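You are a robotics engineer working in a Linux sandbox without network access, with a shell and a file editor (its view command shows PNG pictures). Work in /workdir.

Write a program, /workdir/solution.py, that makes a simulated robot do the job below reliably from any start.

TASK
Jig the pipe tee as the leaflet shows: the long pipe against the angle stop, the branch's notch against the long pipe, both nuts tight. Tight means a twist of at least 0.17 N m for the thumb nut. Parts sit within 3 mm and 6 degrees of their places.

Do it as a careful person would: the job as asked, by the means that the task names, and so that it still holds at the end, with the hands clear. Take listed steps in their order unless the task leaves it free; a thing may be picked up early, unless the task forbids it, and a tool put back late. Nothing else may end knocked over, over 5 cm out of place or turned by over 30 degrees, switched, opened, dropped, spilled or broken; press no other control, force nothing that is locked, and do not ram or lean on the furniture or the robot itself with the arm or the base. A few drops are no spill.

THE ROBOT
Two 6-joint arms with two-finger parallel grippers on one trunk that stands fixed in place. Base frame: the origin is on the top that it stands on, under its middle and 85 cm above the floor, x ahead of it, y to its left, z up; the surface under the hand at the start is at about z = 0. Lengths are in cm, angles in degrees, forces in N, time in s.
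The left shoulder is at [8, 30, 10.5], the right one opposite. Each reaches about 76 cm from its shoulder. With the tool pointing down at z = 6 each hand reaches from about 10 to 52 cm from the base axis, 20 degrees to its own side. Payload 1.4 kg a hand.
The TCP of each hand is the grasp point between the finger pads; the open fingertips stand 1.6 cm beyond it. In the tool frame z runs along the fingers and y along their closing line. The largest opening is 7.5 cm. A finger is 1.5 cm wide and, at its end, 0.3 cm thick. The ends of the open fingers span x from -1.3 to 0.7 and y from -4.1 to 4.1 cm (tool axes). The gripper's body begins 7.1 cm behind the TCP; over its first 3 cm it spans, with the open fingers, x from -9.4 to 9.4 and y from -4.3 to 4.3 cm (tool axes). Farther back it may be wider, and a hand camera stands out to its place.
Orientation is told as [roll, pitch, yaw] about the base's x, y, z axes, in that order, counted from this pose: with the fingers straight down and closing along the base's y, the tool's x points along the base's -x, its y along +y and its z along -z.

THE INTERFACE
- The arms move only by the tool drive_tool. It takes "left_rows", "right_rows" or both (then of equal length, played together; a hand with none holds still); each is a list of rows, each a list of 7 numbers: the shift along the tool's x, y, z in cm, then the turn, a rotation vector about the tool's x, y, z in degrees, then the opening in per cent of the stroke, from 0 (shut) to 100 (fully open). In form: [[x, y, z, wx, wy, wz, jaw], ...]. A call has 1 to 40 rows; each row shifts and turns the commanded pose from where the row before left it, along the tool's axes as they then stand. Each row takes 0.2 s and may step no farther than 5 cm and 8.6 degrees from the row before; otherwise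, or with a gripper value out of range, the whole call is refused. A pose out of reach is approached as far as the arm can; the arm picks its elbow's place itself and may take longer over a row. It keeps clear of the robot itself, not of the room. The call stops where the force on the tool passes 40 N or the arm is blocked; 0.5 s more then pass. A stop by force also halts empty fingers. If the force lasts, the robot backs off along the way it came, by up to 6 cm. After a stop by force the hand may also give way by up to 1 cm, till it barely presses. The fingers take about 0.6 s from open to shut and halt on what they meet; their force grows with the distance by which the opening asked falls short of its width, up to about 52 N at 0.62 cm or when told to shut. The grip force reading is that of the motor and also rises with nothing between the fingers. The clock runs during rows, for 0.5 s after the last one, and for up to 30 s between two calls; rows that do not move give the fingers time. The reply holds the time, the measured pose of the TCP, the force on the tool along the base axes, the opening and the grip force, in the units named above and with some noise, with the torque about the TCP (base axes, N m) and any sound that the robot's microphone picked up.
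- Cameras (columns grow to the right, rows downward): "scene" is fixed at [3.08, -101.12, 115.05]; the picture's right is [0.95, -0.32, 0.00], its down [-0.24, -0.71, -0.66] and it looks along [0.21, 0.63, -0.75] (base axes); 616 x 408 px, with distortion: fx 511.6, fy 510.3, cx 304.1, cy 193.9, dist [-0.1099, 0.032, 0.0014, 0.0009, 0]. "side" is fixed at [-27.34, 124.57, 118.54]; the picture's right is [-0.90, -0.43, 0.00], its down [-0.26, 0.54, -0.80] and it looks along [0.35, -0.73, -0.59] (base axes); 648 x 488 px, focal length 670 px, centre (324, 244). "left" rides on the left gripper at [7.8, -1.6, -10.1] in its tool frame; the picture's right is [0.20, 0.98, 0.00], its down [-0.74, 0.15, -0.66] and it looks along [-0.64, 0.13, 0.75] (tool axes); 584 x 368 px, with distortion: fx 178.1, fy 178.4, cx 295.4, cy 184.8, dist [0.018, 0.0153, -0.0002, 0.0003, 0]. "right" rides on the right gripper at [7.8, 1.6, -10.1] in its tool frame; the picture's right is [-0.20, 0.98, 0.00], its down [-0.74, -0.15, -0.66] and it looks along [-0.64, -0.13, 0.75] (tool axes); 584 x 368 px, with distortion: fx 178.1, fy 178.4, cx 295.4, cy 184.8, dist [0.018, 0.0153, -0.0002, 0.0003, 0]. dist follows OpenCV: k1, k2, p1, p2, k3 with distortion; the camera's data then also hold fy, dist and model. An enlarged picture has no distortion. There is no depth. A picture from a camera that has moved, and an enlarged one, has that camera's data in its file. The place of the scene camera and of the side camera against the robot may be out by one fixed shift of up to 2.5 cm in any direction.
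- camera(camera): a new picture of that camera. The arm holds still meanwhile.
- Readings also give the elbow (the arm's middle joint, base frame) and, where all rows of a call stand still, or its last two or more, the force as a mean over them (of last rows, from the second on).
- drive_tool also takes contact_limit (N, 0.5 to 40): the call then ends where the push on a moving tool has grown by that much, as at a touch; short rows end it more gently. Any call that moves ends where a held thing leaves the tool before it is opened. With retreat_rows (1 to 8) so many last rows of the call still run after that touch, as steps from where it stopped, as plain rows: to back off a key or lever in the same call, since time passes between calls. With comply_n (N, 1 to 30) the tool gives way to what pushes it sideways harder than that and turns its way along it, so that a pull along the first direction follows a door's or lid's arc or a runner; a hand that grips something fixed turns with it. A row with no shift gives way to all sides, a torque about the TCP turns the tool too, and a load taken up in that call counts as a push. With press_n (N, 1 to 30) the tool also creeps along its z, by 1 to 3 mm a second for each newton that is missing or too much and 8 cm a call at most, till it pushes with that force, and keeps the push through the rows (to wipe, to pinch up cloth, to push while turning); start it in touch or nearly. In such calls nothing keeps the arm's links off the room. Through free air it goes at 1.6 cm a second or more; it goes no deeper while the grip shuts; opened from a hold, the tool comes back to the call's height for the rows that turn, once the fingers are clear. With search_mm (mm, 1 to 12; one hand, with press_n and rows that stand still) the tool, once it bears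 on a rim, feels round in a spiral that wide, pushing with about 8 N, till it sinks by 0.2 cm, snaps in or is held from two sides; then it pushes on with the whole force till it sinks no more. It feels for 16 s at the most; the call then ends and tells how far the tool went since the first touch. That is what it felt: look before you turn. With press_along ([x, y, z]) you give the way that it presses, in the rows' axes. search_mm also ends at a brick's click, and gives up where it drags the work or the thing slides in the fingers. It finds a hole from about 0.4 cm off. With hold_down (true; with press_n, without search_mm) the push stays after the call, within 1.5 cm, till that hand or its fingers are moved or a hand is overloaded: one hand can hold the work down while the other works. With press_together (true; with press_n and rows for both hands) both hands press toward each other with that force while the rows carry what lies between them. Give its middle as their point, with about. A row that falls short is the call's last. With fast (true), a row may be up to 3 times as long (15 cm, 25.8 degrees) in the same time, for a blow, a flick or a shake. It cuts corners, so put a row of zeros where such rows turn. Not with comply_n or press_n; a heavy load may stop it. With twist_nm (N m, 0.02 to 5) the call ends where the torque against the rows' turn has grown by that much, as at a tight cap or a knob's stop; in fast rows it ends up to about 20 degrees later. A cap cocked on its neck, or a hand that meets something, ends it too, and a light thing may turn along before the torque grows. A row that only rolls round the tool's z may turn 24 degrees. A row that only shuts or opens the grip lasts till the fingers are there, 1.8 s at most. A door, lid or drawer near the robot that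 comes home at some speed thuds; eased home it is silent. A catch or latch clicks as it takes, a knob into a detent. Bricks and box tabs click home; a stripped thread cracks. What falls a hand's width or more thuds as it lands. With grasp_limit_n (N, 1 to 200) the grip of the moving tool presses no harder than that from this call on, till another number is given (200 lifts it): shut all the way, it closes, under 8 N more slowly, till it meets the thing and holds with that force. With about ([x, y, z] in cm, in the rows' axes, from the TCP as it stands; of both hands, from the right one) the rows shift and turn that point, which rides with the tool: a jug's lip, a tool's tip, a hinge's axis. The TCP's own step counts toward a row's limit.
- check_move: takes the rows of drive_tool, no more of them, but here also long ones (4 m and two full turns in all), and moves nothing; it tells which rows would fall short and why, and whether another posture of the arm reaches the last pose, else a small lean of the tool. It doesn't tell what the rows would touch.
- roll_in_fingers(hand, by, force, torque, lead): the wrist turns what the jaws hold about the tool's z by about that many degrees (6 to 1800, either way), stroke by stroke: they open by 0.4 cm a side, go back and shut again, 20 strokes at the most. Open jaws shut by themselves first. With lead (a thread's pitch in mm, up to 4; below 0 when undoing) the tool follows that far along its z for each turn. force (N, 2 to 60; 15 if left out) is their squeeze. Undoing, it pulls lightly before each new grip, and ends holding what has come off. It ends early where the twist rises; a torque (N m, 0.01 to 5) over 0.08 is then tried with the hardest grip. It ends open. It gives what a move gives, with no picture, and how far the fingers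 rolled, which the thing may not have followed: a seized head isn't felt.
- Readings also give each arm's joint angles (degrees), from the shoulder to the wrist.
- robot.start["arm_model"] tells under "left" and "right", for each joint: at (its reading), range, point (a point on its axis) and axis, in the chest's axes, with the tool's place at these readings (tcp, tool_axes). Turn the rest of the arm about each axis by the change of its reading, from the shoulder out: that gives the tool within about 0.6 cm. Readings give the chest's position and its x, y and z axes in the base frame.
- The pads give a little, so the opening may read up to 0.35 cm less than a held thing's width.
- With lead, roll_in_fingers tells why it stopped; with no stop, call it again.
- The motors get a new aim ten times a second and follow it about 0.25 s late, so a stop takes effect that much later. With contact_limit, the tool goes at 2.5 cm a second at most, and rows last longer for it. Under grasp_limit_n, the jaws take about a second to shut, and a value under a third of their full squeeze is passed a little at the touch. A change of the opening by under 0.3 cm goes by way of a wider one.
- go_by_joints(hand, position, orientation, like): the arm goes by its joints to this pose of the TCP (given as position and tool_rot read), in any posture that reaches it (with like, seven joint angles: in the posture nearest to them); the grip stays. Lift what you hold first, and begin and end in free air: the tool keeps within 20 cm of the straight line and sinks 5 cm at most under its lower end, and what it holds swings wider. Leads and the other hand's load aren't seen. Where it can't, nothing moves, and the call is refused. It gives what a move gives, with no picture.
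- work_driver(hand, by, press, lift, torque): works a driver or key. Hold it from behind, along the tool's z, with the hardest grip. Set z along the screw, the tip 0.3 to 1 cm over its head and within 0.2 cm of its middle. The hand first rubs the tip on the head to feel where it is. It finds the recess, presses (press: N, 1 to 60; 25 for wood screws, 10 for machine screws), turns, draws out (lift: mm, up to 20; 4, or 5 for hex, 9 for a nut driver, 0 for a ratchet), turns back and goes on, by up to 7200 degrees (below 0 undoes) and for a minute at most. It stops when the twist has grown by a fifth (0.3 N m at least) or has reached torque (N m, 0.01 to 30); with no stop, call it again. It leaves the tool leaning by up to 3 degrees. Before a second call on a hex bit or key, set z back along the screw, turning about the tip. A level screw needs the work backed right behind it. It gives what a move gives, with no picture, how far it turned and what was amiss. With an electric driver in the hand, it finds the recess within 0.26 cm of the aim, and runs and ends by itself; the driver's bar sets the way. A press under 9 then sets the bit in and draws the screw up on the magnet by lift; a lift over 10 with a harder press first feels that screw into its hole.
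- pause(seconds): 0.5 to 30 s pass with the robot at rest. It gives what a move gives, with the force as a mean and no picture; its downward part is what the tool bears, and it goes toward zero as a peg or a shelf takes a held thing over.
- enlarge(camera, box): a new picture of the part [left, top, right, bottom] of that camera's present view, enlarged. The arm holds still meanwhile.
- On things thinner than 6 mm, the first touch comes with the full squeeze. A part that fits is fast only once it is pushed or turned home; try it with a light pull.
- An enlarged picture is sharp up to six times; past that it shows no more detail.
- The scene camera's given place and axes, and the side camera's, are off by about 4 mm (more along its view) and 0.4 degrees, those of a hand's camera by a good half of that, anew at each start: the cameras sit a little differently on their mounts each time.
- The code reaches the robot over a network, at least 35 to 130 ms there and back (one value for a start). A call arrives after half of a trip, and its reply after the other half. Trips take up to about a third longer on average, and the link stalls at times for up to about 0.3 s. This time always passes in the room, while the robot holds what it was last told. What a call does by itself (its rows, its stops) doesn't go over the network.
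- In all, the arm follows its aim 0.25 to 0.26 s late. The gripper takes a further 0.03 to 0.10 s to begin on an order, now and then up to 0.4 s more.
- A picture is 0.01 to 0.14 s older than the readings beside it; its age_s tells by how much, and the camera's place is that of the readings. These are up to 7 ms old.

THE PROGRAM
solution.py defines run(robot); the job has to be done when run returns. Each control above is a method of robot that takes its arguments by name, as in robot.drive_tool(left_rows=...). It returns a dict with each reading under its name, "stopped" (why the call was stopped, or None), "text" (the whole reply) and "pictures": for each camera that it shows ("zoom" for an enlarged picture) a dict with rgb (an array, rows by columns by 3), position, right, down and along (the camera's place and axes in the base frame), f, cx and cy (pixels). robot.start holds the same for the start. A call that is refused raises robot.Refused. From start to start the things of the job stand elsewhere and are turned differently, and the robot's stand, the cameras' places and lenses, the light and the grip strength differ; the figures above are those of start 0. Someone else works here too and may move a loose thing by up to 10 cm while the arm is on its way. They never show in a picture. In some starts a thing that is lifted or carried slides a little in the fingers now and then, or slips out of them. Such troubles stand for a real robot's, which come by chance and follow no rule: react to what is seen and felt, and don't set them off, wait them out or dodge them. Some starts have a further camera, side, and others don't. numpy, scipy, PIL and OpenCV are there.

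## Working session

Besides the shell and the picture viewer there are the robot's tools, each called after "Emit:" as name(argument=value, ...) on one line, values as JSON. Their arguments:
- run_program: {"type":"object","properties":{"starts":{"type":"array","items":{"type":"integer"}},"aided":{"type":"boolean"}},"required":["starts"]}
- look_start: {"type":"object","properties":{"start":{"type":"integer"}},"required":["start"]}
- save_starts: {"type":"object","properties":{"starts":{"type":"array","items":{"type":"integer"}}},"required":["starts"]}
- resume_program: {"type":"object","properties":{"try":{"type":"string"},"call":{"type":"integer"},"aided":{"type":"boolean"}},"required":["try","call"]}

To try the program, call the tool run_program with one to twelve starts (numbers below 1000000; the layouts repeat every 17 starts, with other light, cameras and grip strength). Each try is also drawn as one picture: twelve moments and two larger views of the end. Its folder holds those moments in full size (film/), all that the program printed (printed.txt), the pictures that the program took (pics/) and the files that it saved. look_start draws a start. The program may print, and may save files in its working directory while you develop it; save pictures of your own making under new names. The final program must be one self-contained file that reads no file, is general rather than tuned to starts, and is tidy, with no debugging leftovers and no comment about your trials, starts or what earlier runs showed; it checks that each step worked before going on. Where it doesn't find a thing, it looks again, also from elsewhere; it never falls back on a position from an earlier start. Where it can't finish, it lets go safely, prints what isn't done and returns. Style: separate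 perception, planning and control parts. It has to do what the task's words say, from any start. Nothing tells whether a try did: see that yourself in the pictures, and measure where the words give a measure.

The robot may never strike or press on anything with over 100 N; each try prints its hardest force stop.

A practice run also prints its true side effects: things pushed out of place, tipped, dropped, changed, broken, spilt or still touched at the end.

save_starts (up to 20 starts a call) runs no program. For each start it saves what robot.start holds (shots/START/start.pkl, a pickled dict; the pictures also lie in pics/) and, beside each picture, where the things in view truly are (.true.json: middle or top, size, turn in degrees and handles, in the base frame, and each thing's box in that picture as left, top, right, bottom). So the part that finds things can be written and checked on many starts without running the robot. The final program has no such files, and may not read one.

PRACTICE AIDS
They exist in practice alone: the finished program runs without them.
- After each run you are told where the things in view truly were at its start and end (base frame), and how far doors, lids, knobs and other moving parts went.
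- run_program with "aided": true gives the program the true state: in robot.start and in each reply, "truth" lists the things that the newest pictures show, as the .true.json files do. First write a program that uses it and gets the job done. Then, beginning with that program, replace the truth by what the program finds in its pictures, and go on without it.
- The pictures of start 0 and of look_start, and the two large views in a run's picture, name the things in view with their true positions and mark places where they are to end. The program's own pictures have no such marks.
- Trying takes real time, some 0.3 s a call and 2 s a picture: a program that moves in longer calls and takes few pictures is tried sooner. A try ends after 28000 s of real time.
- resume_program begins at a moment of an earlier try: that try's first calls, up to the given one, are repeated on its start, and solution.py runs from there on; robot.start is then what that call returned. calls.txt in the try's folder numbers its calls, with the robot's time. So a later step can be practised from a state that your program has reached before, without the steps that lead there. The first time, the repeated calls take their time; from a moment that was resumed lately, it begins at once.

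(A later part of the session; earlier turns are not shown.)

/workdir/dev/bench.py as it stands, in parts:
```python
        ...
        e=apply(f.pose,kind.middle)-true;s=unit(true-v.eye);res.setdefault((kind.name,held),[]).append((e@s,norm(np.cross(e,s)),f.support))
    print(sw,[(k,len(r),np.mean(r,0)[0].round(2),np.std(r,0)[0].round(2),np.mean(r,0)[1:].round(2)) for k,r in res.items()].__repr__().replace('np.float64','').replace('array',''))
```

```bash
cd /workdir; cat src/f_search.py
```

```text
class Map:
    """A level grid on which pictures are laid out as seen from above."""

    def __init__(self, low, high, z, cell):
        xs, ys = (np.arange(a, b, cell) for a, b in zip(low[:2], high[:2]))
        self.cell, self.points = cell, np.stack(np.meshgrid(xs, ys, [z], indexing="ij"), -1)[:, :, 0]

    def kernel(self, reach):
        """The offsets (x, y, 0) of the cells around a cell."""
        steps = self.cell * np.arange(-int(reach / self.cell), int(reach / self.cell) + 1)
        return np.stack(np.meshgrid(steps, steps, [0], indexing="ij"), -1)[:, :, 0]

    def best(self, scores):
        index = np.unravel_index(np.argmax(scores), scores.shape)
        return scores[index], self.points[index]


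def correlate(image, kernel):
    return cv2.filter2D(image.astype(np.float32), -1, kernel.astype(np.float32), borderType=cv2.BORDER_CONSTANT)


def guess_plate(view, low, high, yaws):
    """The best match (score, pose) for the plate's pattern of dark holes, with its middle within the bounds."""
    chart = Map(np.subtract(low, 20), np.add(high, 20), PLATE_HEIGHT, 0.3)
    bright, seen = view.sample("bright", chart.points)
    around = cv2.morphologyEx(bright, cv2.MORPH_CLOSE, cv2.getStructuringElement(cv2.MORPH_ELLIPSE, (9, 9)))
    spots = ramp(cv2.blur(around - bright, (3, 3)), 0.2, 0.7) * ramp(around, -1.7, -1.2) * seen
    spots = cv2.GaussianBlur(cv2.dilate(spots, np.ones((2, 2))), (0, 0), 1.0) - cv2.blur(spots, (17, 17))
    grid = lattice(PITCH * (np.arange(6) - 2.5), PITCH * (np.arange(8) - 3.5), [0])
    weights = np.where(np.all(np.abs(grid) < (10, 15, 1), 1), 1.0, -0.5)
    within = np.all((chart.points[..., :2] >= low[:2]) & (chart.points[..., :2] <= high[:2]), -1)
    best = (-np.inf, None)
    for yaw in yaws:
        kernel = np.zeros((151, 151))
        kernel[tuple(np.round(apply(spin(Z, yaw), grid)[:, :2] / chart.cell + 75).astype(int).T)] = weights
        score, point = chart.best(correlate(spots, kernel) * within)
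        if score > best[0]:
            best = (score, moved(spin(Z, yaw), point))
    return best


def plate_guesses(view, tool, leans, low, high, yaws):
    """Poses at which the plate may appear to a hand's camera that leans by so many degrees, the likeliest first."""
    guesses = []
    for lean in lattice(leans, leans, [0]):
        error = swung(np.eye(4), tool[:3, 3], rot(lean * DEG))
        score, pose = guess_plate(view.placed(error @ view.pose), low, high, yaws)
        guesses.append((score, inverse(error) @ pose))
    return [pose for score, pose in sorted(guesses, key=lambda guess: -guess[0])]


def fit_plate(view, plate, tool, hiders=(), afresh=False):
    """Where the plate appears to a hand's camera; afresh, with no trust in the camera's pose."""
    starts, reaches = [plate], (0.5, 0.2, 0.1)
    if afresh:
        yaws = np.arctan2(plate[1, 0], plate[0, 0]) / DEG + np.arange(-6, 7, 3)
        starts = plate_guesses(view, tool, np.arange(-7.5, 8, 3), plate[:2, 3] - 7, plate[:2, 3] + 7, yaws)[:5]
        reaches = (1.2, 0.8, 0.5, 0.25, 0.1)
    prior = prior_information((0.8, 0.8, 0.8, 3, 3, 3))
    fits = [fit_shape([view], PLATE, start, "bright", prior, reaches, tool[:3, 3], hiders) for start in starts]
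    return max(fits, key=lambda fit: fit.support)


def find_plate(view, tool):
    """Roughly the plate's pose, but for a half turn, if it is anywhere in the view of a hand's camera."""
    ahead = view.on_level(view.centre * [1, 0.6], PLATE_HEIGHT)[:2]
    guess = plate_guesses(view, tool, (-4, 0, 4), ahead - 30, ahead + 30, np.arange(0, 180, 4))[0]
    fit = fit_plate(view, levelled(guess, PLATE_HEIGHT), tool, afresh=True)
    note("found", fit.support, fit.count, fit.pose[:3, 3], fit.pose[:3, 0])
    return levelled(fit.pose, PLATE_HEIGHT) if fit.support > 0.55 and fit.count > 300 else None


def orient_plate(views, plate):
    """The plate's pose or that half a turn from it, whichever has the studs where the views show them."""
    prior = prior_information((0.05, 0.05, 0.05, 0.2, 0.2, 0.2))
    supports = [fit_shape(views, PLATE_MARKS, pose, "bright", prior, (0.2,)).support for pose in plate @ HALF_TURNS]
    note("orient", supports)
    return plate @ HALF_TURNS[np.argmax(supports)]


def find_boards(views, low, high):
    """The poses of the wooden boards that the views show within the bounds."""
    chart = Map(low, high, 1.8, 0.5)
    total, wood = 1e-3, 0.0
    for view in views:
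        share, seen = view.sample("wood", chart.points)
        weight = seen / norm(chart.points - view.eye) ** 2 * 400
        total, wood = total + weight, wood + weight * (share + 0.4 * view.sample("steel", chart.points)[0] - 0.5)
    wood /= np.maximum(total, 0.2)
    boards, offsets = [], chart.kernel(18)
    while len(boards) < 3:
        guesses = []
        for yaw in range(0, 180, 4):
            inside = np.all(np.abs(apply(spin(Z, -yaw), offsets)) < (10, 13, 1), -1)
            score, point = chart.best(correlate(wood, inside / inside.sum()))
            guesses.append((score, moved(spin(Z, yaw), point)))
        score, pose = max(guesses, key=lambda guess: guess[0])
        if score < 0.08:
            break
        close = sorted(views, key=lambda view: -view.in_sight(apply(pose, BOARD.points)).sum() / norm(view.eye - pose[:3, 3]))
        prior = prior_information((2.5, 2.5, 0.3, 0.01, 0.01, 8))
        fits = [fit_shape(close[:6], BOARD, pose @ spin(Z, yaw), "wood", prior, (3.0, 2.0, 1.2, 0.6, 0.3))
                for yaw in (0, -10, 10, 90)]
        note("board", score, [round(fit.support, 2) for fit in fits])
        boards.append(max(fits, key=lambda fit: fit.support).pose)
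        wood[np.all(np.abs(apply(inverse(boards[-1]), chart.points)) < (12, 15, 5), -1)] = -0.5
    return boards


class Hull:
    """For each colour and each cell of a block of space, how well the views agree that the cell has that colour."""

    CELL, HEIGHT, PAD = 0.5, 11.0, 30

    def __init__(self, views, low, high, colours, slabs):
        axes = [np.arange(a, b, self.CELL) for a, b in zip((*low[:2], 0.25), (*high[:2], self.HEIGHT))]
        grid = np.stack(np.meshgrid(*axes, indexing="ij"), -1).astype(np.float32)
        self.origin = grid[0, 0, 0]
        total = np.zeros(grid.shape[:3], np.float32)
        sums = {colour: total.copy() for colour in colours}
        low_down = grid[:, :, :int(PLATE_HEIGHT / self.CELL)]
        for view in views:
            pixels, depth = view.project(grid.reshape(len(grid), -1, 3))
            weight = (view.read(view.free, pixels) * (depth > 2)).reshape(total.shape).astype(np.float32)
            weight *= np.maximum(view.eye[2] - grid[..., 2], 0) * 400 / norm(grid - view.eye) ** 3
            shown = weight[:, :, :low_down.shape[2]]
            for slab in slabs:
                near = (shown > 0) & np.all((low_down > slab.low - 5) & (low_down < slab.high + [5, 5, 0]), -1)
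                shown[near] *= ~slab.blocks(view.eye, low_down[near], -0.2)
            total += weight
            for colour in colours:
                sums[colour] += weight * view.read(view.colour(colour), pixels).reshape(total.shape)
        self.shares = {colour: (sums[colour] / (total + 0.15)) ** 2 for colour in colours}

    def guesses(self, kind):
        """Poses at which a part of this kind fills its colour's cells, with their scores, the best first."""
        share = self.shares[kind.colour]
        stands_out = ndimage.gaussian_filter(share, 1.0) - ndimage.gaussian_filter(share, 4.0)
        cells = np.argwhere(stands_out > max(0.03, np.partition(stands_out.ravel(), -5000)[-5000]))
        if not len(cells):
            return np.zeros(0), np.zeros((0, 4, 4))
        padded = np.pad(share, self.PAD)
        strides = np.array(padded.strides) // padded.itemsize
        anchor, points, weights = kind.shape.probes
        scores, poses = [], []
        for turn in kind.attitudes:
            offsets = np.round(apply(turn, points - anchor) / self.CELL).astype(int) @ strides
            score = padded.ravel()[((cells + self.PAD) @ strides)[:, None] + offsets] @ weights
            tried = moved(turn, self.origin + cells * self.CELL - apply(turn, anchor))
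            lowest = tried[:, 2, 3] + apply(turn, kind.shape.corners)[:, 2].min()
            score *= (lowest > -0.5) * (1 - 0.6 * ramp(lowest, 3.5, 7))
            best = np.argsort(-score)[:200]
            scores.append(score[best])
            poses.append(tried[best])
        scores, poses = np.concatenate(scores), np.concatenate(poses)
        order = np.argsort(-scores)[:12000]
        return scores[order], poses[order]


def colour_fill(view, kind, pose, hiders):
    """How much of a part's picture has the part's colour."""
    core = apply(pose, kind.shape.core)
    core = core[view.in_sight(core, hiders)]
    return view.sample(kind.colour, core)[0].mean() if len(core) else 0.0


def best_views(views, kind, pose, hiders, count=4):
    """The views that show a part best."""
    core = apply(pose, kind.shape.core[:40])
    merits = [view.in_sight(core, hiders).mean() ** 2 * (view.eye - core[0])[2] / norm(view.eye - core[0]) ** 2
              for view in views]
    return [views[i] for i in np.argsort(merits)[::-1][:count] if merits[i] > 0.15 * max(merits)]


def examine(views, kind, pose, hiders):
    """Fit a part near a guessed pose to several views; gives how convincing that is, and the pose."""
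    if not views:
        return 0.0, pose
    pivot = apply(pose, kind.middle)
    prior = prior_information((0.6, 0.6, 0.4, 4, 4, 8)) + kind.stiffness(pose)
    pose = fit_shape(views, kind.shape, pose, kind.colour, prior, (0.9, 0.6, 0.4), pivot, hiders).pose
    prior = prior_information((0.15, 0.15, 0.15, 1, 1, 1))
    fits = [fit_shape([view], kind.shape, pose, kind.colour, prior, (0.35, 0.15), pivot, hiders) for view in views]
    merits = [fit.support * (0.5 + 0.5 * colour_fill(view, kind, fit.pose, hiders)) for fit, view in zip(fits, views)]
    counts = np.array([fit.count for fit in fits])
    return counts @ merits / max(counts.sum(), 0.6 * len(kind.shape.points)), pose


def find_parts(views, hull, kind, count, scene):
    """Up to so many parts of a kind that the scene does not hold yet, and the places of doubtful ones."""
    scores, poses = hull.guesses(kind)
    middles, found, doubtful = apply(poses, kind.middle), [], []

    def vacant(poses):
        core = apply(poses, kind.shape.core[:30])
        taken = [solid for part in scene.parts + [part for _, part in found] for solid in part.solids()]
        return ~overlap(core, scene.slabs(), -0.4) & ~overlap(core, taken, 0.4)

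    left = scores > 0.06
    for _ in range(count + 3):
        left[left] = vacant(poses[left])
        if not left.any() or sum(merit > 0.6 for merit, _ in found) >= count:
            break
        first = np.argmax(left)
        near = norm(middles - middles[first]) < 2.5
        hiders = nearby(scene.slabs() + scene.uprights(), middles[first], 16)
        chosen, tried = best_views(views, kind, poses[first], hiders), []
        for rest in kind.rests:
            rivals = left & near & (scores > 0.7 * scores[first]) & (poses[:, 2, :3] @ rest[2, :3] > 0.999)
            for _ in range(3):
                if rivals.any():
                    guess = poses[np.argmax(rivals)]
                    merit, pose = examine(chosen, kind, guess, hiders)
                    tried.append((merit * vacant(pose), pose))
                    rivals[rivals] = np.minimum(*(kind.unlike(poses[rivals], one) for one in (guess, pose))) > 1.3
        merit, pose = max(tried, key=lambda item: item[0])
        note("guess", kind, scores[first], np.array([t[0] for t in tried]).max().round(2), apply(pose, kind.middle))
        if merit > 0.42:
            found.append((merit, Part(kind, pose)))
        else:
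            doubtful.append(middles[first])
        left &= ~near
    return [part for _, part in sorted(found, key=lambda item: -item[0])[:count]], doubtful


def follow(view, kind, pose, starts, priors, pivot, hiders):
    """Fit a part to one view: close to where it is believed to be, under the first prior, or, if that explains the
    picture clearly better, freely from there or from the other starts. Gives how convincing that is, and the pose."""
    close, wide = (0.35, 0.2, 0.1), (0.9, 0.55, 0.3, 0.15, 0.1)
    best = first = None
    for start, prior, reaches in [(pose, priors[0], close)] + [(start, priors[1], wide) for start in [pose] + starts]:
        fit = fit_shape([view], kind.shape, start, kind.colour, prior + kind.stiffness(start, False), reaches, pivot, hiders)
        first = first or fit
        merit = fit.support * (0.5 + 0.5 * colour_fill(view, kind, fit.pose, hiders))
        merit *= min(fit.count / max(0.9 * first.count, 25), 1)
        if best is None or merit > best[0] + 0.06:
            best = (merit, fit.pose, fit)
        if best[0] > 0.6 and reaches is wide or best[0] > 0.45 and kind.is_pipe:
            break
    note("part", "%.2f%s" % (best[0], "" if best[2] is first else " free"), kind, view, pose, best[2])
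    return best[:2]


LYING = prior_information((0.5, 0.5, 0.2, 0.5, 0.5, 8))
SEATED = prior_information((0.05, 0.05, 0.05, 0.4, 0.4, 0.4))


def follow_loose(view, scene, part, prior=LYING):
    """How convincingly a view shows a part that lies near its last place, and its pose."""
    hiders = nearby(scene.slabs() + scene.uprights(part), part.middle, 16)
    pose = part.kind.laid_flat(part.pose)
    starts = [moved(pose, offset) for offset in ring(1.2, 0, count=4)]
    return follow(view, part.kind, pose, starts, (prior, LYING), part.middle, hiders)


def follow_held(view, scene, part, tool, hold):
    """How convincingly a view shows a part in the fingers, where it may have slid, and its pose."""
    slides = [spin(Y, angle) for angle in (-28, -14, 14, 28)] + [shift(x=-1), shift(x=1), shift(z=0.8)]
    priors = [prior_information(sigmas, tool) for sigmas in ((0.04, 0.05, 0.04, 0.3, 0.25, 0.3), (0.3, 0.08, 0.3, 0.5, 5, 0.5))]
    hiders = nearby(scene.slabs() + scene.uprights(part), tool[:3, 3], 16)
    return follow(view, part.kind, tool @ hold, [tool @ slide @ hold for slide in slides], priors, tool[:3, 3], hiders)


def triangulate(views, scene, part):
    """The pose of a part at rest from several views, which tell its distance better than one."""
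    kind, hiders = part.kind, nearby(scene.slabs() + scene.uprights(part), part.middle, 16)
    pose = kind.laid_flat(part.pose)
    fit = fit_shape(views, kind.shape, pose, kind.colour, LYING + kind.stiffness(pose, False), (0.3, 0.2, 0.1), part.middle, hiders)
    note("part", "joint", kind, views[-1], pose, fit)
    return fit.pose if fit.support > 0.4 else pose


def study_pipe(views, scene, part):
    """How convincingly views of its ends show a pipe, and its pose, trying a notch at either end and at every roll."""
    kind, hiders = part.kind, nearby(scene.slabs() + scene.uprights(part), part.middle, 22)
    turns = spin(X, [0, 180])[:, None] @ spin(Z, np.arange(0, 180, 30)) if kind is BRANCH else np.eye(4)
    pose = scene.settled(part)
    prior = prior_information((0.6, 0.6, 0.15, 0.7, 0.7, 4))
    prior += prior_information((99, 99, 99, 999, 999, 0.01), pose)
    free = np.kron([[0, 0], [0, 1]], np.outer(pose[:3, 2], pose[:3, 2]))
    prior = (np.eye(6) - free) @ prior @ (np.eye(6) - free) + free / (15 * DEG) ** 2 + kind.stiffness(pose)
    fits = [fit_shape(views, kind.shape, pose @ shift(z=along) @ turn, kind.colour, prior, (0.7, 0.4, 0.2, 0.1), hiders=hiders)
            for turn in turns.reshape(-1, 4, 4) for along in (-1.2, -0.6, 0, 0.6, 1.2)]
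    best = max(fits, key=lambda fit: fit.support)
    note("study", kind, views, part.pose, best, fits)
    return best.support, best.pose
```

```bash
cd /workdir; grep -v "alight\|guess\|hover\|feel\|width" runs/024_start51/log.txt | sed 's/np.float64//g; s/array//g; s/  */ /g; s/\[ /[/g; s/ [0-9]*r\]/]/' | cut -c1-260 | head -75
```

```text
[0 0s] step fixture
[4 8s] found 0.5432501403049872 474 [33.96 -4.05 3.15] [-0.03 1. -0.01]
[6 17s] found 0.43453360346307307 507 [33.46 -4.28 3.08] [-0.02 1. -0.02]
[8 27s] found 0.2745154866148244 334 [30.69 21.77 4.52] [-0.03 1. 0.05]
[10 36s] found 0.40684209216936384 472 [52.78 34.38 0.36] [-1. -0.03 0.02]
[15 50s] found 0.8987101102139576 557 [33.52 -9.92 3.14] [1. -0.02 0.03]
[17 59s] found 0.9030604156771769 553 [33.61 -9.27 3.84] [1. -0.02 0.04]
[17 59s] done fixture
[17 59s] step stock
[19 68s] plate right sup 0.84 n 559 [0.68 -0.14 -0.08] [1.12 0.76 0.42]
[21 73s] plate right sup 0.88 n 513 [0.6 -0.56 0.07] [0.41 1.13 -0.34]
[23 78s] plate right sup 0.94 n 547 [-0.15 -0.06 0.14] [0.72 -0.1 0.2 ]
[25 82s] plate right sup 0.86 n 216 [0.1 -0.15 0.15] [0.95 -0.29 0.39]
[27 84s] plate right sup 0.91 n 448 [0.14 -0.07 -0.08] [-0.25 0.01 -0.45]
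[29 89s] plate right sup 0.90 n 457 [-0.05 0.09 -0.02] [0.21 -0.56 0.19]
[29 89s] orient [(0.7473785806481769), (0.3114046335665735)]
[40 108s] plate left sup 0.88 n 333 [1.48 -0.57 -0.11] [1.36 0.18 -3.03]
[42 113s] plate left sup 0.90 n 467 [0.18 0.05 -0.01] [0.14 -0.39 0.22]
[44 118s] plate left sup 0.94 n 524 [-0.16 0.04 0.67] [-0.55 -0.11 -0.28]
[46 120s] plate left sup 0.92 n 466 [-0.09 0.09 -0.04] [0.08 -0.03 -0.27]
[48 122s] plate left sup 0.90 n 564 [-0.05 0.12 -0.14] [0.09 -0.13 0.06]
[50 125s] plate left sup 0.92 n 484 [-0.25 -0.02 0.01] [-0.12 0.14 -0.26]
[56 133s] board 0.3624347 [(0.58), (0.58), (0.58), (0.23)]
[56 133s] board 0.30130222 [(0.44), (0.44), (0.44), (0.2)]
[78 172s] board 0.35128105 [(0.57), (0.57), (0.57), (0.3)]
[78 172s] board 0.34500515 [(0.54), (0.54), (0.54), (0.12)]
[78 172s] parts [('angl', ([24.5, 25.6, 4.4])), ('vee ', ([43.5, 32.8, 1.9])), ('vee ', ([42.8, 25.2, 2.9])), ('vee ', ([30.8, 25.4, 2.9])), ('lock', ([20.4, 8.1, 2.9])), ('lock', ([40.2, 8.4, 2.8])), ('brid', ([20.1, -47.9, 2.6])), ('thum', ([23. , 18.5, 2.9]
[78 172s] done stock
[78 172s] STATE stock resume at 77
[78 172s] step setting the angle stop
[78 172s] route angle stop 0.1 [('l', 0.0), ('l', 0.0)]
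[81 208s] 0.70 angle stop sup 0.73 n 327 [24.81 25.79 2.14] d [-0.08 0.19 0.09] [0.2 0.34 -0.56]
 err [0.02 0.18 0.04] true [-9.9 35. 1.4] yaw -90.0 tilt 0
[84 212s] 0.73 angle stop sup 0.76 n 316 [24.76 25.79 2.15] d [-0.06 0.01 0.01] [0.14 0.47 0. ]
 err [-0.03 0.19 0.06] true [-9.9 35. 1.4] yaw -90.0 tilt 0
[84 212s] joint angle stop sup 0.71 n 642 [24.78 25.8 2.17] d [0. 0.01 0.01] [0.21 0.44 0.01]
 err [-0.01 0.19 0.07] true [-9.9 35. 1.4] yaw -90.0 tilt 0
[86 214s] joint angle stop sup 0.68 n 766 [24.78 25.77 2.1 ] d [-0.01 -0.02 -0.07] [-0.02 0.25 0.08]
 err [-0.01 0.17 0. ] true [-9.9 35. 1.4] yaw -90.0 tilt 0
[86 214s] at grasp [-0.13 0. -0.04 0.03 0.19 0.08]
[90 218s] 0.76 angle stop sup 0.79 n 207 [24.73 25.83 4.96] d [-0.04 -0.04 0.04] [-0.1 -0.07 -0.09]
 err [0.04 0.24 0.06] true [-10. 35. 4.2] yaw -90.0 tilt 0
[92 222s] plate left sup 0.93 n 131 [0.21 0.11 0.01] [-0.38 0.28 0.37]
[92 222s] 0.67 angle stop sup 0.71 n 207 [39.09 2.61 5.32] d [0.03 -0. 0.01] [-0.12 0.1 -0.08]
 err [-0.02 -0.06 0.02] true [5.3 12. 4.6] yaw 0.0 tilt 1
[97 229s] plate left sup 0.93 n 109 [0.1 0.07 -0.04] [-0.15 0.29 0.07]
[97 229s] 0.70 angle stop sup 0.77 n 206 [38.91 2.89 3.54] d [0.01 -0.01 0. ] [-0.08 0.07 0.01]
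 err [-0.03 -0. 0.03] true [5.1 12.2 2.8] yaw 0.0 tilt 0
[102 235s] plate left sup 0.94 n 126 [-0.06 -0.06 -0.08] [-0.11 0.3 -0.06]
[102 235s] 0.77 angle stop sup 0.80 n 205 [38.71 2.77 3.31] d [-0.01 0. -0.01] [-0.02 0.07 0. ]
 err [-0.01 -0.02 0.01] true [4.9 12.1 2.6] yaw 0.0 tilt 0
[105 239s] plate left sup 0.92 n 113 [0.02 -0.02 0.05] [-0.17 0.11 -0.08]
[105 239s] 0.76 angle stop sup 0.81 n 206 [38.82 2.79 3.69] d [0.01 0.01 0. ] [0.1 0.02 -0.01]
 err [-0. -0. -0.01] true [5. 12.1 3. ] yaw 0.0 tilt 0
[107 242s] lowered -0.03124332234539473
[111 246s] plate left sup 0.94 n 188 [0.05 0.14 0.03] [-0.23 0.01 0.08]
[111 246s] 0.67 angle stop sup 0.74 n 260 [38.82 2.79 2.99] d [-0. -0.01 -0.01] [0.01 0.13 -0.16]
 err [0. -0. -0.01] true [5. 12.1 2.3] yaw 0.0 tilt 0
[111 246s] put [0. 0.01 0.01 -0.01 -0.13 0.16]
[111 246s] done setting the angle stop
[111 246s] STATE setting the angle stop resume at 110
[111 246s] step setting the first locking pin
[111 246s] route locking pin 0.3 [('l', 0.0), ('l', 0.3)]
[114 250s] 0.73 locking pin sup 0.77 n 219 [40.33 8.56 0.22] d [0.18 0.11 0.17] [-0.04 -0.15 -0. ]
 err [0.18 0.1 0.22] true [6.2 18.2 -0.2] yaw -23.0 tilt 0
[116 252s] 0.74 locking pin sup 0.77 n 219 [40.31 8.54 0.17] d [-0.02 -0.02 -0.05] [0.06 -0.06 -0. ]
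 err [0.15 0.07 0.17] true [6.2 18.2 -0.2] yaw -23.0 tilt 0
[116 252s] joint locking pin sup 0.74 n 439 [40.33 8.56 0.16] d [0.02 0.03 -0.01] [-0.04 -0.08 -0. ]
 err [0.17 0.1 0.16] true [6.2 18.2 -0.2] yaw -23.0 tilt 0
[118 255s] joint locking pin sup 0.70 n 669 [40.32 8.6 0. ] d [-0. 0.04 -0.15] [-0.09 0.1 0. ]
 err [0.18 0.14 0. ] true [6.2 18.2 -0.2] yaw -23.0 tilt 0
[118 255s] at grasp [-0.01 -0. -0.26 0.06 0.15 -0.04]
[121 258s] 0.59 locking pin sup 0.71 n 145 [40.32 8.51 2.75] d [-0.09 -0.06 -0.04] [0.16 0.29 -0. ]
 err [0.09 0.14 0.05] true [6.3 18.1 2.5] yaw -23.0 tilt 0
[123 260s] plate left sup 0.89 n 111 [-0.07 0.18 -0.14] [-0.71 0.27 0.09]
```

```bash
cd /workdir; cat src/c_parts.py
```

```text
PITCH = 5.0           # of the plate's holes
PLATE_HEIGHT = 3.0    # of its top above the table
STUD_HEIGHT = 7.6     # above the plate
THREAD_HEIGHT = 7.0   # where a nut comes to rest on a stud before it is turned
LEAD = 0.125          # of the thread
STUDS = ((2.5, -7.5), (7.5, -7.5))
HOLES = [at for at in itertools.product(PITCH * (np.arange(4) - 1.5), PITCH * (np.arange(6) - 2.5)) if at not in STUDS]
PEG_LENGTH, SHANK_LENGTH = 1.2, 2.6
PIPE_RADIUS, BORE_RADIUS = 1.685, 1.4
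PIPE_HEIGHT = 1.2 + PIPE_RADIUS * np.sqrt(2)  # of a pipe's axis above the foot of its vee block
LONG_LENGTH, BRANCH_LENGTH = 24.5, 11.8
TONGUE_GAP = np.sqrt(PIPE_RADIUS ** 2 - BORE_RADIUS ** 2)  # from the tips of the notch to the axis of the long pipe
CLAMP_HEIGHT = PIPE_HEIGHT + PIPE_RADIUS + 1.05  # of the clamp's top above the plate


def plate_shape():
    """The fixture plate, from the middle of its top; the studs stand towards +x and -y."""
    shape = Shape(0.3)
    shape.chamfer = 0.08
    for x, y in HOLES:
        shape.add_circle(0.81, -shape.chamfer, x, y, dark_inside=True)
    for side in (-1, 1):
        shape.add_edge([side * 10, -15, 0], [side * 10, 15, 0], side * X, 0.5)
        shape.add_edge([-10, side * 15, 0], [10, side * 15, 0], side * Y, 0.5)
    for x, y in STUDS:
        shape.add_solid(drum(0.45, 0, STUD_HEIGHT, x, y), painted=False)
    return shape


def plate_marks_shape():
    """What tells one end of the plate from the other: the studs, and the holes opposite them."""
    shape = Shape(0.3)
    for x, y in STUDS:
        shape.add_rod(0.4, 0, STUD_HEIGHT, x, y, painted=False)
        shape.add_circle(0.81, 0, -x, -y, dark_inside=True)
    return shape


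def board_shape():
    """A wooden board, from the middle of its top."""
    shape = Shape(0.6)
    outline = [(-10, 0), (10, 0), (10, -1.5), (-10, -1.5)]
    shape.add_prism(outline, [outline], 13, Y)
    top = shape.points[:, 2] > -0.01
    shape.points, shape.tangents, shape.outward = shape.points[top], shape.tangents[top], shape.outward[top]
    return shape


def vee_shape():
    """A vee block, from the middle of its underside, long along x."""
    shape = Shape()
    half = [(3.64, 0), (3.64, 2.97), (1.8, 2.97), (0, 1.19)]
    other = [(-u, z) for u, z in half]
    shape.add_prism(half + other[-2::-1], [half + [(0, 0)], other + [(0, 0)]], 1.385, Y)
    for x in (-2.5, 2.5):
        shape.add_solid(drum(0.78, -PEG_LENGTH, 0, x), painted=False)
    return shape


def stop_shape():
    """The angle stop, from the underside between its holes, long along x, its wall towards -y."""
    shape = Shape()
    foot = [(1.66, 0), (1.66, 1.18), (-2.45, 1.18), (-2.45, 0)]
    wall = [(-1.71, 0), (-1.71, 4.6), (-2.45, 4.6), (-2.45, 0)]
    shape.add_prism(foot[:2] + [(-1.71, 1.18)] + wall[1:], [foot, wall], 3.64, X)
    for x in (-2.5, 2.5):
        shape.add_circle(0.8, 1.18, x)
    return shape


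def pin_shape():
    """A locking pin, from its tip."""
    shape = Shape(0.12)
    shape.add_rod(0.97, 2.95, 5.45)
    shape.add_solid(Solid(np.r_[ring(0.97, 5.45), ring(0.8, 5.6)]))
    shape.add_rod(1.1, SHANK_LENGTH, 2.95, painted=False)
    shape.add_rod(0.795, 0.0, SHANK_LENGTH, painted=False)
    for radius, z in ((0.8, 5.6), (0.97, 2.95), (1.1, 2.95), (1.1, SHANK_LENGTH), (0.795, 0.1)):
        shape.add_circle(radius, z)
    return shape


def nut_shape():
    """A thumb nut, from the underside of its collar."""
    shape = Shape(0.12)
    shape.add_rod(1.25, 0.48, 1.52)
    shape.add_solid(Solid(np.r_[ring(1.25, 1.52), ring(1.15, 1.6)]))
    shape.add_rod(0.78, 0.0, 0.48)
    for radius, z in ((1.15, 1.6), (0.45, 1.6), (1.24, 0.48), (0.78, 0.0), (0.45, 0.0)):
        shape.add_circle(radius, z)
    return shape


def clamp_shape():
    """The bridge clamp, from the middle of its top, long along x, with two teeth below."""
    shape = Shape()
    bar = [(-3.7, 0), (3.7, 0), (3.7, -1), (-3.7, -1)]
    shape.add_prism(bar, [bar], 1.1, Y)
    for side in (-1, 1):
        tooth = [(side * 0.73, -1), (side * 1.92, -2.12), (side * 1.97, -1)]
        shape.add_prism(tooth, [tooth], 1.1, Y)
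        shape.add_circle(0.47, 0, side * 2.5)
    return shape


class Wall:
    """The wall of a pipe, from its middle, along z. A notch is at +z, with its two tongues towards +x and -x."""

    def __init__(self, length, notched):
        self.end, self.notched = length / 2, notched

    def top(self, points):
        """Where the wall ends on the side of each point."""
        across = BORE_RADIUS * unit(points[..., :2])[..., 0]
        return self.end - self.notched * (np.sqrt(PIPE_RADIUS ** 2 - across ** 2) - TONGUE_GAP)

    def blocks(self, eye, points, margin=-0.03):
        sight = eye - points
        run = np.maximum(norm(sight[:, :2]) ** 2, 1e-9)
        middle = -np.sum(points[:, :2] * sight[:, :2], 1) / run
        blocked = np.zeros(len(points), bool)
        for radius, side in itertools.product((BORE_RADIUS - margin, PIPE_RADIUS + margin), (-1, 1)):
            square = middle ** 2 + (radius ** 2 - norm(points[:, :2]) ** 2) / run
            share = middle + side * np.sqrt(np.maximum(square, 0))
            crossing = points + share[:, None] * sight
            within = (crossing[:, 2] > -self.end - margin) & (crossing[:, 2] < self.top(crossing) + margin)
            blocked |= (square > 0) & (share > 0) & within
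        return blocked


def pipe_shape(wall):
    shape = Shape(0.4)
    shape.screens = [wall]
    shape.add_rod(PIPE_RADIUS, -wall.end, wall.top(Y))
    for radius in (BORE_RADIUS, PIPE_RADIUS):
        near, far = ring(radius, -wall.end, count=72), ring(radius, 0, count=72)
        far[:, 2] = wall.top(far)
        for rim in (near, far):
            shape.add_samples(rim, np.roll(rim, -1, 0) - np.roll(rim, 1, 0))
    if wall.notched:
        shape.add_solid(Solid(np.r_[far[::3], ring(PIPE_RADIUS, wall.end - PIPE_RADIUS, count=24)]))
    return shape


class Gripper:
    """The hand in the tool's frame: solids that hide things, and points that have to stay clear of things."""

    END = 1.6
    STROKE = 7.5
    # Cuts through a finger: z, x of its back as it is seen and as it bears on things, x of its front, thickness.
    CUTS = np.array([(END, -0.5, -0.7, 0.6, 0.3), (-0.6, -2.0, -2.8, 0.75, 0.65), (-4.2, -5.2, -6.3, 1.3, 2.3),
                     (-6.0, -9.4, -9.4, 1.5, 2.7)])
    BODY = (box((-9.4, 2.0), (-4.4, 4.4), (-8.5, -6.0)), drum(3.3, -24.0, -8.5, -4.4))

    def __init__(self):
        rows = []  # x, y, z, the finger's side, and the clearance that the point needs
        for z in (1.6, 1.2, 0.7, 0.1, -0.6, -1.3, -2.0, -2.8, -3.6, -4.4, -5.2, -6.0):
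            x0, x1, thickness = (np.interp(-z, -self.CUTS[:, 0], self.CUTS[:, i]) for i in (2, 3, 4))
            for x in np.linspace(x0, x1, int(np.clip((x1 - x0) / 0.6, 2, 7)) + 1):
                for y, side in itertools.product((0, thickness) if x in (x0, x1) else (thickness,), (-1, 1)):
                    rows.append((x, side * y, z, side, 0.4 * ramp(-z, 2.0, 6.0)))
        palm = lattice(np.linspace(-9.4, 2, 8), np.linspace(-4.4, 4.4, 7), [-6.8])
        camera = lattice((6.0, 7.7, 9.4), (-3, -1, 1, 3), (-8.7, -11.7))
        wrist = np.concatenate([ring(4.0, z, -4.4, count=8) for z in (-10, -14, -19, -24)])
        rows += [(*point, 0, 1.0) for point in np.r_[palm, camera, wrist]]
        self.shut, self.sides, self.allowance = (np.array(rows)[:, columns] for columns in (slice(3), 3, 4))

    def points(self, opening):
        return self.shut + np.multiply.outer(np.multiply.outer(opening, self.sides / 2), Y)

    def solids(self, opening):
        solids = list(self.BODY)
        for side in (-1, 1):
            cuts = [lattice((x0, x1), side * (opening / 2 + np.array([0, thickness])), [z])
                    for z, x0, _, x1, thickness in self.CUTS]
            solids += [Solid(np.r_[a, b]) for a, b in zip(cuts, cuts[1:])]
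        return solids


GRIPPER = Gripper()
PLATE, PLATE_MARKS, BOARD = plate_shape(), plate_marks_shape(), board_shape()


class Kind:
    """A type of part: how it looks, which turns leave it the same, how it can rest and how it can be held.

    A grip is (point between the pads, closing line, width, how far the fingertips reach past the point, cost).
    """

    def __init__(self, name, shape, colour, mass, symmetries, ups, grips):
        self.name, self.shape, self.colour, self.mass = name, shape, colour, mass
        self.symmetries, self.grips = np.array(symmetries), grips
        self.is_pipe = colour == "steel"
        self.middle = (shape.corners.min(0) + shape.corners.max(0)) / 2
        self.rests = [frame(turn_between(up, Z), -(shape.corners @ unit(up)).min() * Z) for up in ups]

    def __repr__(self):
        return self.name

    def grasps(self):
        """Tool poses in the part's frame, each with its width and its cost."""
        found = []
        for (point, closing, width, depth, cost), side in itertools.product(self.grips, (-1, 1)):
            first = unit(np.cross(closing, Y if abs(closing[1]) < 1e-3 else X if abs(closing[2]) > 0.5 else Z))
            for along in rotations(closing, np.arange(0, 360, 7.5) * DEG) @ first:
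                axes = np.c_[np.cross(side * closing, along), side * closing, along]
                tool = frame(axes, point + (depth - Gripper.END) * along)
                points = apply(tool, GRIPPER.points(width + 0.1))
                room = np.min([solid.distance(points) for solid in self.shape.solids], 0)
                if np.all(room > np.where(GRIPPER.sides, 0.0, 0.7)):
                    found.append((tool, width, cost))
        return tuple(np.array(column) for column in zip(*found))

    def attitudes(self):
        """The turns in which it may lie, finely enough for a search."""
        step = 15 / 2 ** int(np.log2(max(norm(self.shape.corners - self.middle).max() / 2.8, 1)))
        found = np.zeros((0, 4, 4))
        for rest, yaw in itertools.product(self.rests, np.arange(0, 360, step)):
            turn = spin(Z, yaw) @ frame(rest[:3, :3])
            if not np.any(np.abs(found[:, None] - turn @ self.symmetries).max((2, 3)) < 0.01):
                found = np.r_[found, [turn]]
        return found

    def unlike(self, poses, other):
        """How far, at the most, its corners lie apart between each of the poses and the other."""
        corners = self.region(np.eye(4), 0.0)
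        twins = apply(other @ self.symmetries, corners)
        return norm(apply(poses, corners)[..., None, :, :] - twins).max(-1).min(-1)

    def laid_flat(self, pose):
        """The pose, turned into the nearest way of resting on something level if that is close."""
        ups = np.concatenate([rest[2, :3] @ self.symmetries[:, :3, :3] for rest in self.rests]) @ pose[:3, :3].T
        up = ups[np.argmax(ups[:, 2])]
        if abs(up @ pose[:3, 2]) < 0.01 and self.is_pipe:
            up = unit(Z - pose[:3, 2] * pose[2, 2])
        return swung(pose, apply(pose, self.middle), turn_between(up, Z)) if up[2] > np.cos(5 * DEG) else pose

    def region(self, pose, margin):
        """The corners of a box around a part."""
        return apply(pose, lattice(*zip(self.shape.corners.min(0) - margin, self.shape.corners.max(0) + margin)))

    def stiffness(self, pose, ends_in_view=True):
        """An information matrix that keeps a fit from the motions that the pictures do not show."""
        blind = self.is_pipe and not ends_in_view
        return prior_information((99, 99, 0.01 if blind else 99, 999, 999,
                                  0.01 if blind or len(self.symmetries) > 2 else 999), pose)

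    def nearest(self, pose, other):
        """Of the poses that look the same as pose, the one nearest to the other."""
        twins = pose @ self.symmetries
        return twins[np.argmin(gap(twins, other)[1])]


HALF_TURNS, ALL_TURNS = spin(Z, [0, 180]), spin(Z, np.arange(0, 360, 15))
STOP = Kind("angle stop", stop_shape(), "orange", 0.15, [np.eye(4)], [Z, Y, X, -X, (0, -0.68, -0.73)],
            [((x, -2.1, 3.2), Y, 0.8, 0.9, 0.3 * abs(x)) for x in (-2.2, 0, 2.2)]
            + [((x, 0.6, 0.6), Z, 1.2, 0.7, 0.3 * abs(x)) for x in (-2.2, 0, 2.2)])
PIN = Kind("locking pin", pin_shape(), "red", 0.05, ALL_TURNS, [Z, X, -Z],
           [((0, 0, 4.3), Y, 1.92, 0.9, 0.0), ((0, 0, 4.4), Y, 1.92, 0.5, 0.6)])
VEE = Kind("vee block", vee_shape(), "blue", 0.18, HALF_TURNS, [Z, Y, X, -Z],
           [((0, 0, 0.9), Y, 2.8, 0.35, 0.0), ((2.6, 0, 1.7), Y, 2.8, 0.8, 0.3), ((2.8, 0, 2.3), Y, 2.8, 0.5, 1.0),
            ((2.5, 0, 0.9), Z, 4.2, 0.6, 0.0)])
LONG_PIPE = Kind("long pipe", pipe_shape(Wall(LONG_LENGTH, False)), "steel", 0.5,
                 np.r_[ALL_TURNS, spin(X, 180) @ ALL_TURNS], [X],
                 [((0, 0, z), Y, 2 * PIPE_RADIUS, 0.8, 0.6 * z) for z in (0, 1.5)])
BRANCH = Kind("branch pipe", pipe_shape(Wall(BRANCH_LENGTH, True)), "steel", 0.23, HALF_TURNS,
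              [X, (1, 1, 0), Y, (-1, 1, 0), Z],
              [((0, 0, z), turn[:3, 1], 2 * PIPE_RADIUS, 0.8, 0.3 * abs(z + 0.3))
               for z in (-3.8, -0.3, 2.0) for turn in ALL_TURNS[:12]])
CLAMP = Kind("bridge clamp", clamp_shape(), "yellow", 0.06, HALF_TURNS, [Z, (0.42, 0, 0.91), -Z, Y, X],
             [((0, 0, -0.5), Y, 2.2, 0.25, 0.5), ((1.5, 0, -0.6), Y, 2.2, 0.5, 0.0), ((1.6, 0, -0.5), Y, 2.2, 0.2, 1.0),
              ((0, 0, -0.3), Y, 2.2, 0.12, 2.0), ((0, 0, -0.5), Z, 1.0, 0.5, 0.0), ((3.0, 0, -0.5), Z, 1.0, 0.5, 0.5)])
NUT = Kind("thumb nut", nut_shape(), "brass", 0.04, ALL_TURNS, [Z, -Z, X], [((0, 0, 1.05), Y, 2.48, 0.55, 0.0)])
KINDS = (STOP, VEE, PIN, CLAMP, NUT, LONG_PIPE, BRANCH)  # the plainest to see first


class Step:
    """One line of the leaflet: a kind of part, its seat in the plate's frame, the height above the seat at which it
    meets its holes or guides, and the way (if any) that it is then slid against its neighbour."""

    def __init__(self, name, kind, seat, entry, slide=np.zeros(3)):
        self.name, self.kind, self.seat, self.entry, self.slide = name, kind, seat, entry, slide

    def fits(self, plate, pose):
        """Whether a pose is the seat, as nearly as the cameras can tell."""
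        seat = plate @ self.seat
        twin = self.kind.nearest(pose, seat)
        miss = apply(twin, self.kind.middle) - apply(seat, self.kind.middle)
        turn = difference(inverse(seat) @ twin, np.eye(4))[3:] / DEG
        limit = (0.3, 0.4) if self.kind.is_pipe else (0.25, 0.3)
        roll_limit = 9 if len(self.kind.symmetries) <= 2 and self.kind.is_pipe else 5 if len(self.kind.symmetries) <= 2 else 99
        return norm(miss[:2]) < limit[0] and abs(miss[2]) < limit[1] and norm(turn[:2]) < 5 and abs(turn[2]) < roll_limit


STEPS = (
    Step("the angle stop", STOP, shift(5, 12.5), 0.0),
    Step("the first locking pin", PIN, shift(7.5, 12.5, 1.2 - SHANK_LENGTH), SHANK_LENGTH),
    Step("the second locking pin", PIN, shift(2.5, 12.5, 1.2 - SHANK_LENGTH), SHANK_LENGTH),
    Step("the vee block at the stop", VEE, shift(5, 7.5), PEG_LENGTH),
    Step("the vee block behind the studs", VEE, shift(5, -12.5), PEG_LENGTH),
    Step("the branch's vee block", VEE, shift(-2.5, 0) @ spin(Z, 90), PEG_LENGTH),
    Step("the long pipe", LONG_PIPE, shift(5, 10 - LONG_LENGTH / 2, PIPE_HEIGHT) @ spin(X, -90), 5.2, 1.3 * Y),
    Step("the branch", BRANCH, shift(5 - TONGUE_GAP - BRANCH_LENGTH / 2, 0, PIPE_HEIGHT) @ spin(Y, 90), 0.5, 1.5 * X),
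    Step("the bridge clamp", CLAMP, shift(5, -7.5, CLAMP_HEIGHT), STUD_HEIGHT + 2.12 - CLAMP_HEIGHT),
    *(Step(f"the {name} thumb nut", NUT, shift(*stud, THREAD_HEIGHT), STUD_HEIGHT - THREAD_HEIGHT)
      for name, stud in zip(("first", "second"), STUDS)),
)


class Part:
    def __init__(self, kind, pose):
        self.kind, self.pose = kind, pose
        self.step = None  # the step that it has been seated for

    @property
    def middle(self):
        return apply(self.pose, self.kind.middle)

    def solids(self):
        return [solid.at(self.pose) for solid in self.kind.shape.solids]


class Scene:
    """What is known to stand on the table."""

    def __init__(self, plate):
        self.plate = plate
        self.boards, self.parts = [], []

    def slabs(self):
        """The plate and the boards as solids."""
        return ([box((-10, 10), (-15, 15), (-PLATE_HEIGHT, 0)).at(self.plate)]
                + [box((-10, 10), (-13, 13), (-board[2, 3], 0)).at(board) for board in self.boards])

    def uprights(self, without=None):
        """The studs and the parts as solids."""
        return ([stud.at(self.plate) for stud in PLATE.solids]
                + [solid for part in self.parts if part is not without for solid in part.solids()])

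    def settled(self, part):
        """A part's pose without the small errors that would have it float or sink, if it lies flat on something."""
        pose = part.kind.laid_flat(part.pose)
        feet = [min(apply(pose, solid.corners)[:, 2].min() for solid in solids)
                for solids in (part.kind.shape.solids, part.kind.shape.painted)]
        error = min((foot - level for foot in feet for level in self.levels(part.middle, 3.0)), key=abs)
        return moved(pose, -error * Z) if abs(error) < 0.5 else pose

    def levels(self, point, reach):
        """The heights of the surfaces within reach of a point."""
        away = [(slab.distance(np.r_[point[:2], slab.high[2] - reach]), slab.high[2]) for slab in self.slabs()]
        table = [] if any(distance < -0.99 * reach for distance, _ in away) else [0.0]
        return table + [top for distance, top in away if distance < reach]
```

```bash
cd /workdir; sed -n 120,213p src/a_geometry.py; cat src/e_calibration.py; cat dev/fake.py
```

```text
def turn_between(a, b):
    """The smallest rotation that takes direction a to direction b."""
    a, b = unit(a), unit(b)
    axis = np.cross(a, b)
    if norm(axis) < 1e-9:
        axis = np.cross(a, X if abs(a[0]) < 0.9 else Y)
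    return rot(unit(axis) * np.arccos(np.clip(a @ b, -1, 1)))


def angle_about(axis, a, b):
    """The turn about axis that takes a towards b."""
    return np.arctan2(np.cross(a, b) @ axis, np.sum(a * b, -1) - (a @ axis) * (b @ axis))


def reading_pose(reply, hand):
    turn = Rotation.from_euler("xyz", reply[hand + "_tool_rot"], degrees=True).as_matrix()
    return frame(turn @ TOOL_DOWN, reply[hand + "_position"])


class Kinematics:
    """One arm: a yaw joint, three parallel pitch joints and a two-joint wrist."""

    def __init__(self, model, chest):
        used = [i for i, (low, high) in enumerate(model["range"]) if high > low]
        self.zero = np.radians(model["at"])[used]
        self.limits = np.radians(model["range"])[used]
        self.limits[0, 1] = 76 * DEG  # turned farther inward, it would meet the robot's own body
        self.points = np.array(model["point"], float)[used] + chest
        self.axes = unit(np.array(model["axis"], float)[used])
        turn = Rotation.from_matrix(np.array(model["tool_axes"], float).T).as_matrix()
        self.tool = frame(turn, np.array(model["tcp"]) + chest)
        along = np.linalg.lstsq(np.c_[self.axes[4], -self.axes[5]], self.points[5] - self.points[4], rcond=None)[0]
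        self.wrist = self.points[4] + along[0] * self.axes[4]
        self.base = self.points[0] * [1, 1, 0]

    def links(self, joints):
        """The displacement of each link from the model's reference posture."""
        pose, out = np.eye(4), []
        for point, axis, angle in zip(self.points, self.axes, np.moveaxis(joints - self.zero, -1, 0)):
            pose = pose @ swung(np.eye(4), point, rotations(axis, angle))
            out.append(pose)
        return out

    def forward(self, joints):
        return self.links(joints)[-1] @ self.tool

    def margin(self, joints):
        """Degrees left to the nearest joint limit."""
        return np.minimum(joints - self.limits[:, 0], self.limits[:, 1] - joints).min(-1) / DEG

    def eased(self, joints, margin):
        """The joint angles, kept so many degrees from their limits."""
        return np.clip(joints, self.limits[:, 0] + margin * DEG, self.limits[:, 1] - margin * DEG)

    def solve(self, poses):
        """Joint angles for poses, regardless of the joints' limits, and whether the arm is long enough."""
        p, a = self.points, self.axes
        move = poses @ inverse(self.tool)
        wrist = apply(move, self.wrist)
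        yaw = angle_about(a[0], self.wrist - p[0], wrist - p[0])
        back = rotations(a[0], -yaw)
        wrist = np.einsum("...ij,...j->...i", back, wrist - p[0]) + p[0]
        turn = back @ move[..., :3, :3]
        roll_axis = turn @ a[5]
        sine, cosine = a[1] @ np.cross(a[4], a[5]), a[1] @ a[5]
        side = np.sign(sine) * (np.arcsin(np.clip(roll_axis @ a[1], -1, 1)) - np.arctan2(cosine, abs(sine)))
        side_turn = rotations(a[4], side)
        pitch = angle_about(a[1], side_turn @ a[5], roll_axis)
        pitch_turn = rotations(a[1], pitch)
        rest = np.swapaxes(pitch_turn @ side_turn, -1, -2) @ turn
        roll = angle_about(a[5], a[4], rest @ a[4])
        reach = wrist - pitch_turn @ (self.wrist - p[3]) - p[1]
        upper, fore = p[2] - p[1], p[3] - p[2]
        bend_cosine = (norm(reach) ** 2 - upper @ upper - fore @ fore) / (2 * norm(upper) * norm(fore))
        bend = angle_about(a[1], upper, fore)
        elbow = np.sign(bend) * np.arccos(np.clip(bend_cosine, -1, 1)) - bend
        shoulder = angle_about(a[1], upper + rotations(a[1], elbow) @ fore, reach)
        change = np.stack([yaw, shoulder, elbow, pitch - shoulder - elbow, side, roll], -1)
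        middle = self.limits.mean(1)
        return (self.zero + change - middle + np.pi) % (2 * np.pi) - np.pi + middle, np.abs(bend_cosine) < 0.95

    def torques(self, joints, load):
        """Roughly the torque (N m) that the arm's own weight and a load (kg) put on each joint."""
        links, p = self.links(joints), self.points
        hand = links[5] @ self.tool
        masses = ((1, 1.2, apply(links[1], (p[1] + p[2]) / 2)), (2, 1.0, apply(links[2], (p[2] + p[3]) / 2)),
                  (3, 0.5, apply(links[3], self.wrist)), (5, 0.9, apply(hand, np.array([-3.5, 0, -9]))),
                  (5, load, hand[..., :3, 3]))
        out = []
        for i, link in enumerate(links):
            lever = sum(np.asarray(mass)[..., None] * (at - apply(link, p[i])) for k, mass, at in masses if k >= i)
            out.append(0.0981 * np.sum(np.cross(lever, -Z) * (link[..., :3, :3] @ self.axes[i]), -1))
        return np.stack(out, -1)


class Calibration:
    """Where an arm's tool and camera truly are for given readings, as learnt from its pictures of the plate.

    The unknowns: each joint's offset and its give under load, the camera's seat on the hand, and the arm's stand.
    """

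    SIGMAS = np.r_[[3 * DEG] * 6, np.array([0.01, 0.3, 0.3, 0.6, 0.6, 0.01]) * DEG,
                   [0.2] * 3, [0.25 * DEG] * 3, 3.0, 3.0, 1.0, [0.3 * DEG] * 3]
    UNEXPLAINED = np.linalg.inv(prior_information((0.04, 0.04, 0.04, 0.12, 0.12, 0.12)))

    def __init__(self, kinematics):
        self.kinematics = kinematics
        self.values = np.zeros(len(self.SIGMAS))
        self.sightings = []
        self.local = np.eye(4)  # what the latest picture adds for poses near it

    def stand(self, values):
        base = frame(position=self.kinematics.base)
        return nudge(base, values[18:]) @ inverse(base)

    @property
    def base(self):
        return apply(self.stand(self.values), self.kinematics.base)

    @property
    def camera_seat(self):
        return nudge(np.eye(4), self.values[12:18])

    def bend(self, joints, load):
        return self.values[:6] + self.values[6:12] * self.kinematics.torques(joints, load)

    def tool(self, joints, load):
        return self.local @ self.stand(self.values) @ self.kinematics.forward(joints + self.bend(joints, load))

    def joints(self, tools, load):
        """The joint readings that put the tool at these poses, and the degrees that each leaves to a limit."""
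        true, reached = self.kinematics.solve(inverse(self.local @ self.stand(self.values)) @ tools)
        joints = true - self.bend(true - self.values[:6], load)
        return joints, np.where(reached, self.kinematics.margin(joints), -90.0)

    def learn(self, joints, load, seen, information):
        """Take in a sighting: the pose that the plate's picture gives for the tool with the camera's seat."""
        spread = np.linalg.inv(information + prior_information((3, 3, 3, 10, 10, 10)))
        weight = np.linalg.cholesky(np.linalg.inv(spread + self.UNEXPLAINED)).T
        self.sightings.append((joints, self.kinematics.torques(joints, load), seen, weight))
        readings, torques, poses, weights = (np.array(column) for column in zip(*self.sightings))

        def misses(scaled):
            values = scaled * self.SIGMAS
            tools = self.stand(values) @ self.kinematics.forward(readings + values[:6] + values[6:12] * torques)
            return (weights @ difference(poses, tools @ nudge(np.eye(4), values[12:18]))[..., None])[..., 0]

        scaled = self.values / self.SIGMAS
        for turn in range(3):
            miss = misses(scaled)
            trust = (1 + (turn > 0) * np.sum(miss ** 2, 1, keepdims=True) / 40) ** -0.5
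            slopes = np.array([((misses(scaled + 1e-4 * e) - miss) * trust).ravel() / 1e-4 for e in np.eye(len(scaled))])
            scaled -= np.linalg.solve(slopes @ slopes.T + np.eye(len(scaled)), slopes @ (miss * trust).ravel() + scaled)
        self.values, self.local = scaled * self.SIGMAS, np.eye(4)
        model = self.tool(joints, load) @ self.camera_seat
        rest = self.UNEXPLAINED @ np.linalg.solve(self.UNEXPLAINED + spread, difference(seen, model))
        self.local = nudge(model, rest) @ inverse(model)
"""a kinematic stand-in for the robot, to catch plain bugs"""
import sys,os,pickle
sys.path[:0]=['/workdir/dev','/workdir']
from lib import *
class Fake:
    class Refused(Exception): pass
    def __init__(s,n):
        s.start=pickle.load(open(f'/workdir/shots/{n}/start.pkl','rb'));s.P={h:reading_pose(s.start,h) for h in HANDS};s.t=0;s.o={h:7.5 for h in HANDS}
    def drive_tool(s,**k):
        r={'stopped':None}
        for h in HANDS:
            for row in k.get(h+'_rows',[]):
                assert norm(row[:3])<=5 and norm(row[3:6])<=8.6,row
                s.P[h]=s.P[h]@frame(rot(np.array(row[3:6])*DEG),row[:3]);s.t+=.2;s.o[h]=row[6]*.075
            r[h+'_position']=s.P[h][:3,3].tolist();r[h+'_tool_rot']=Rotation.from_matrix(s.P[h][:3,:3]@TOOL_DOWN).as_euler('xyz',degrees=True).tolist();r[h+'_opening']=s.o[h]
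        s.t+=.6;r['time_s']=s.t;return r
    def camera(s,camera): return {'pictures':{camera:s.start['pictures'][camera]},'stopped':None}
    def enlarge(s,camera,box): return {'pictures':{'zoom':s.start['pictures'][camera]},'stopped':None}
if __name__=='__main__':
    os.makedirs('/tmp/fake',exist_ok=True);os.chdir('/tmp/fake');import solution;solution.run(Fake(int(sys.argv[1])));print(open('log.txt').read()[-2500:])
```

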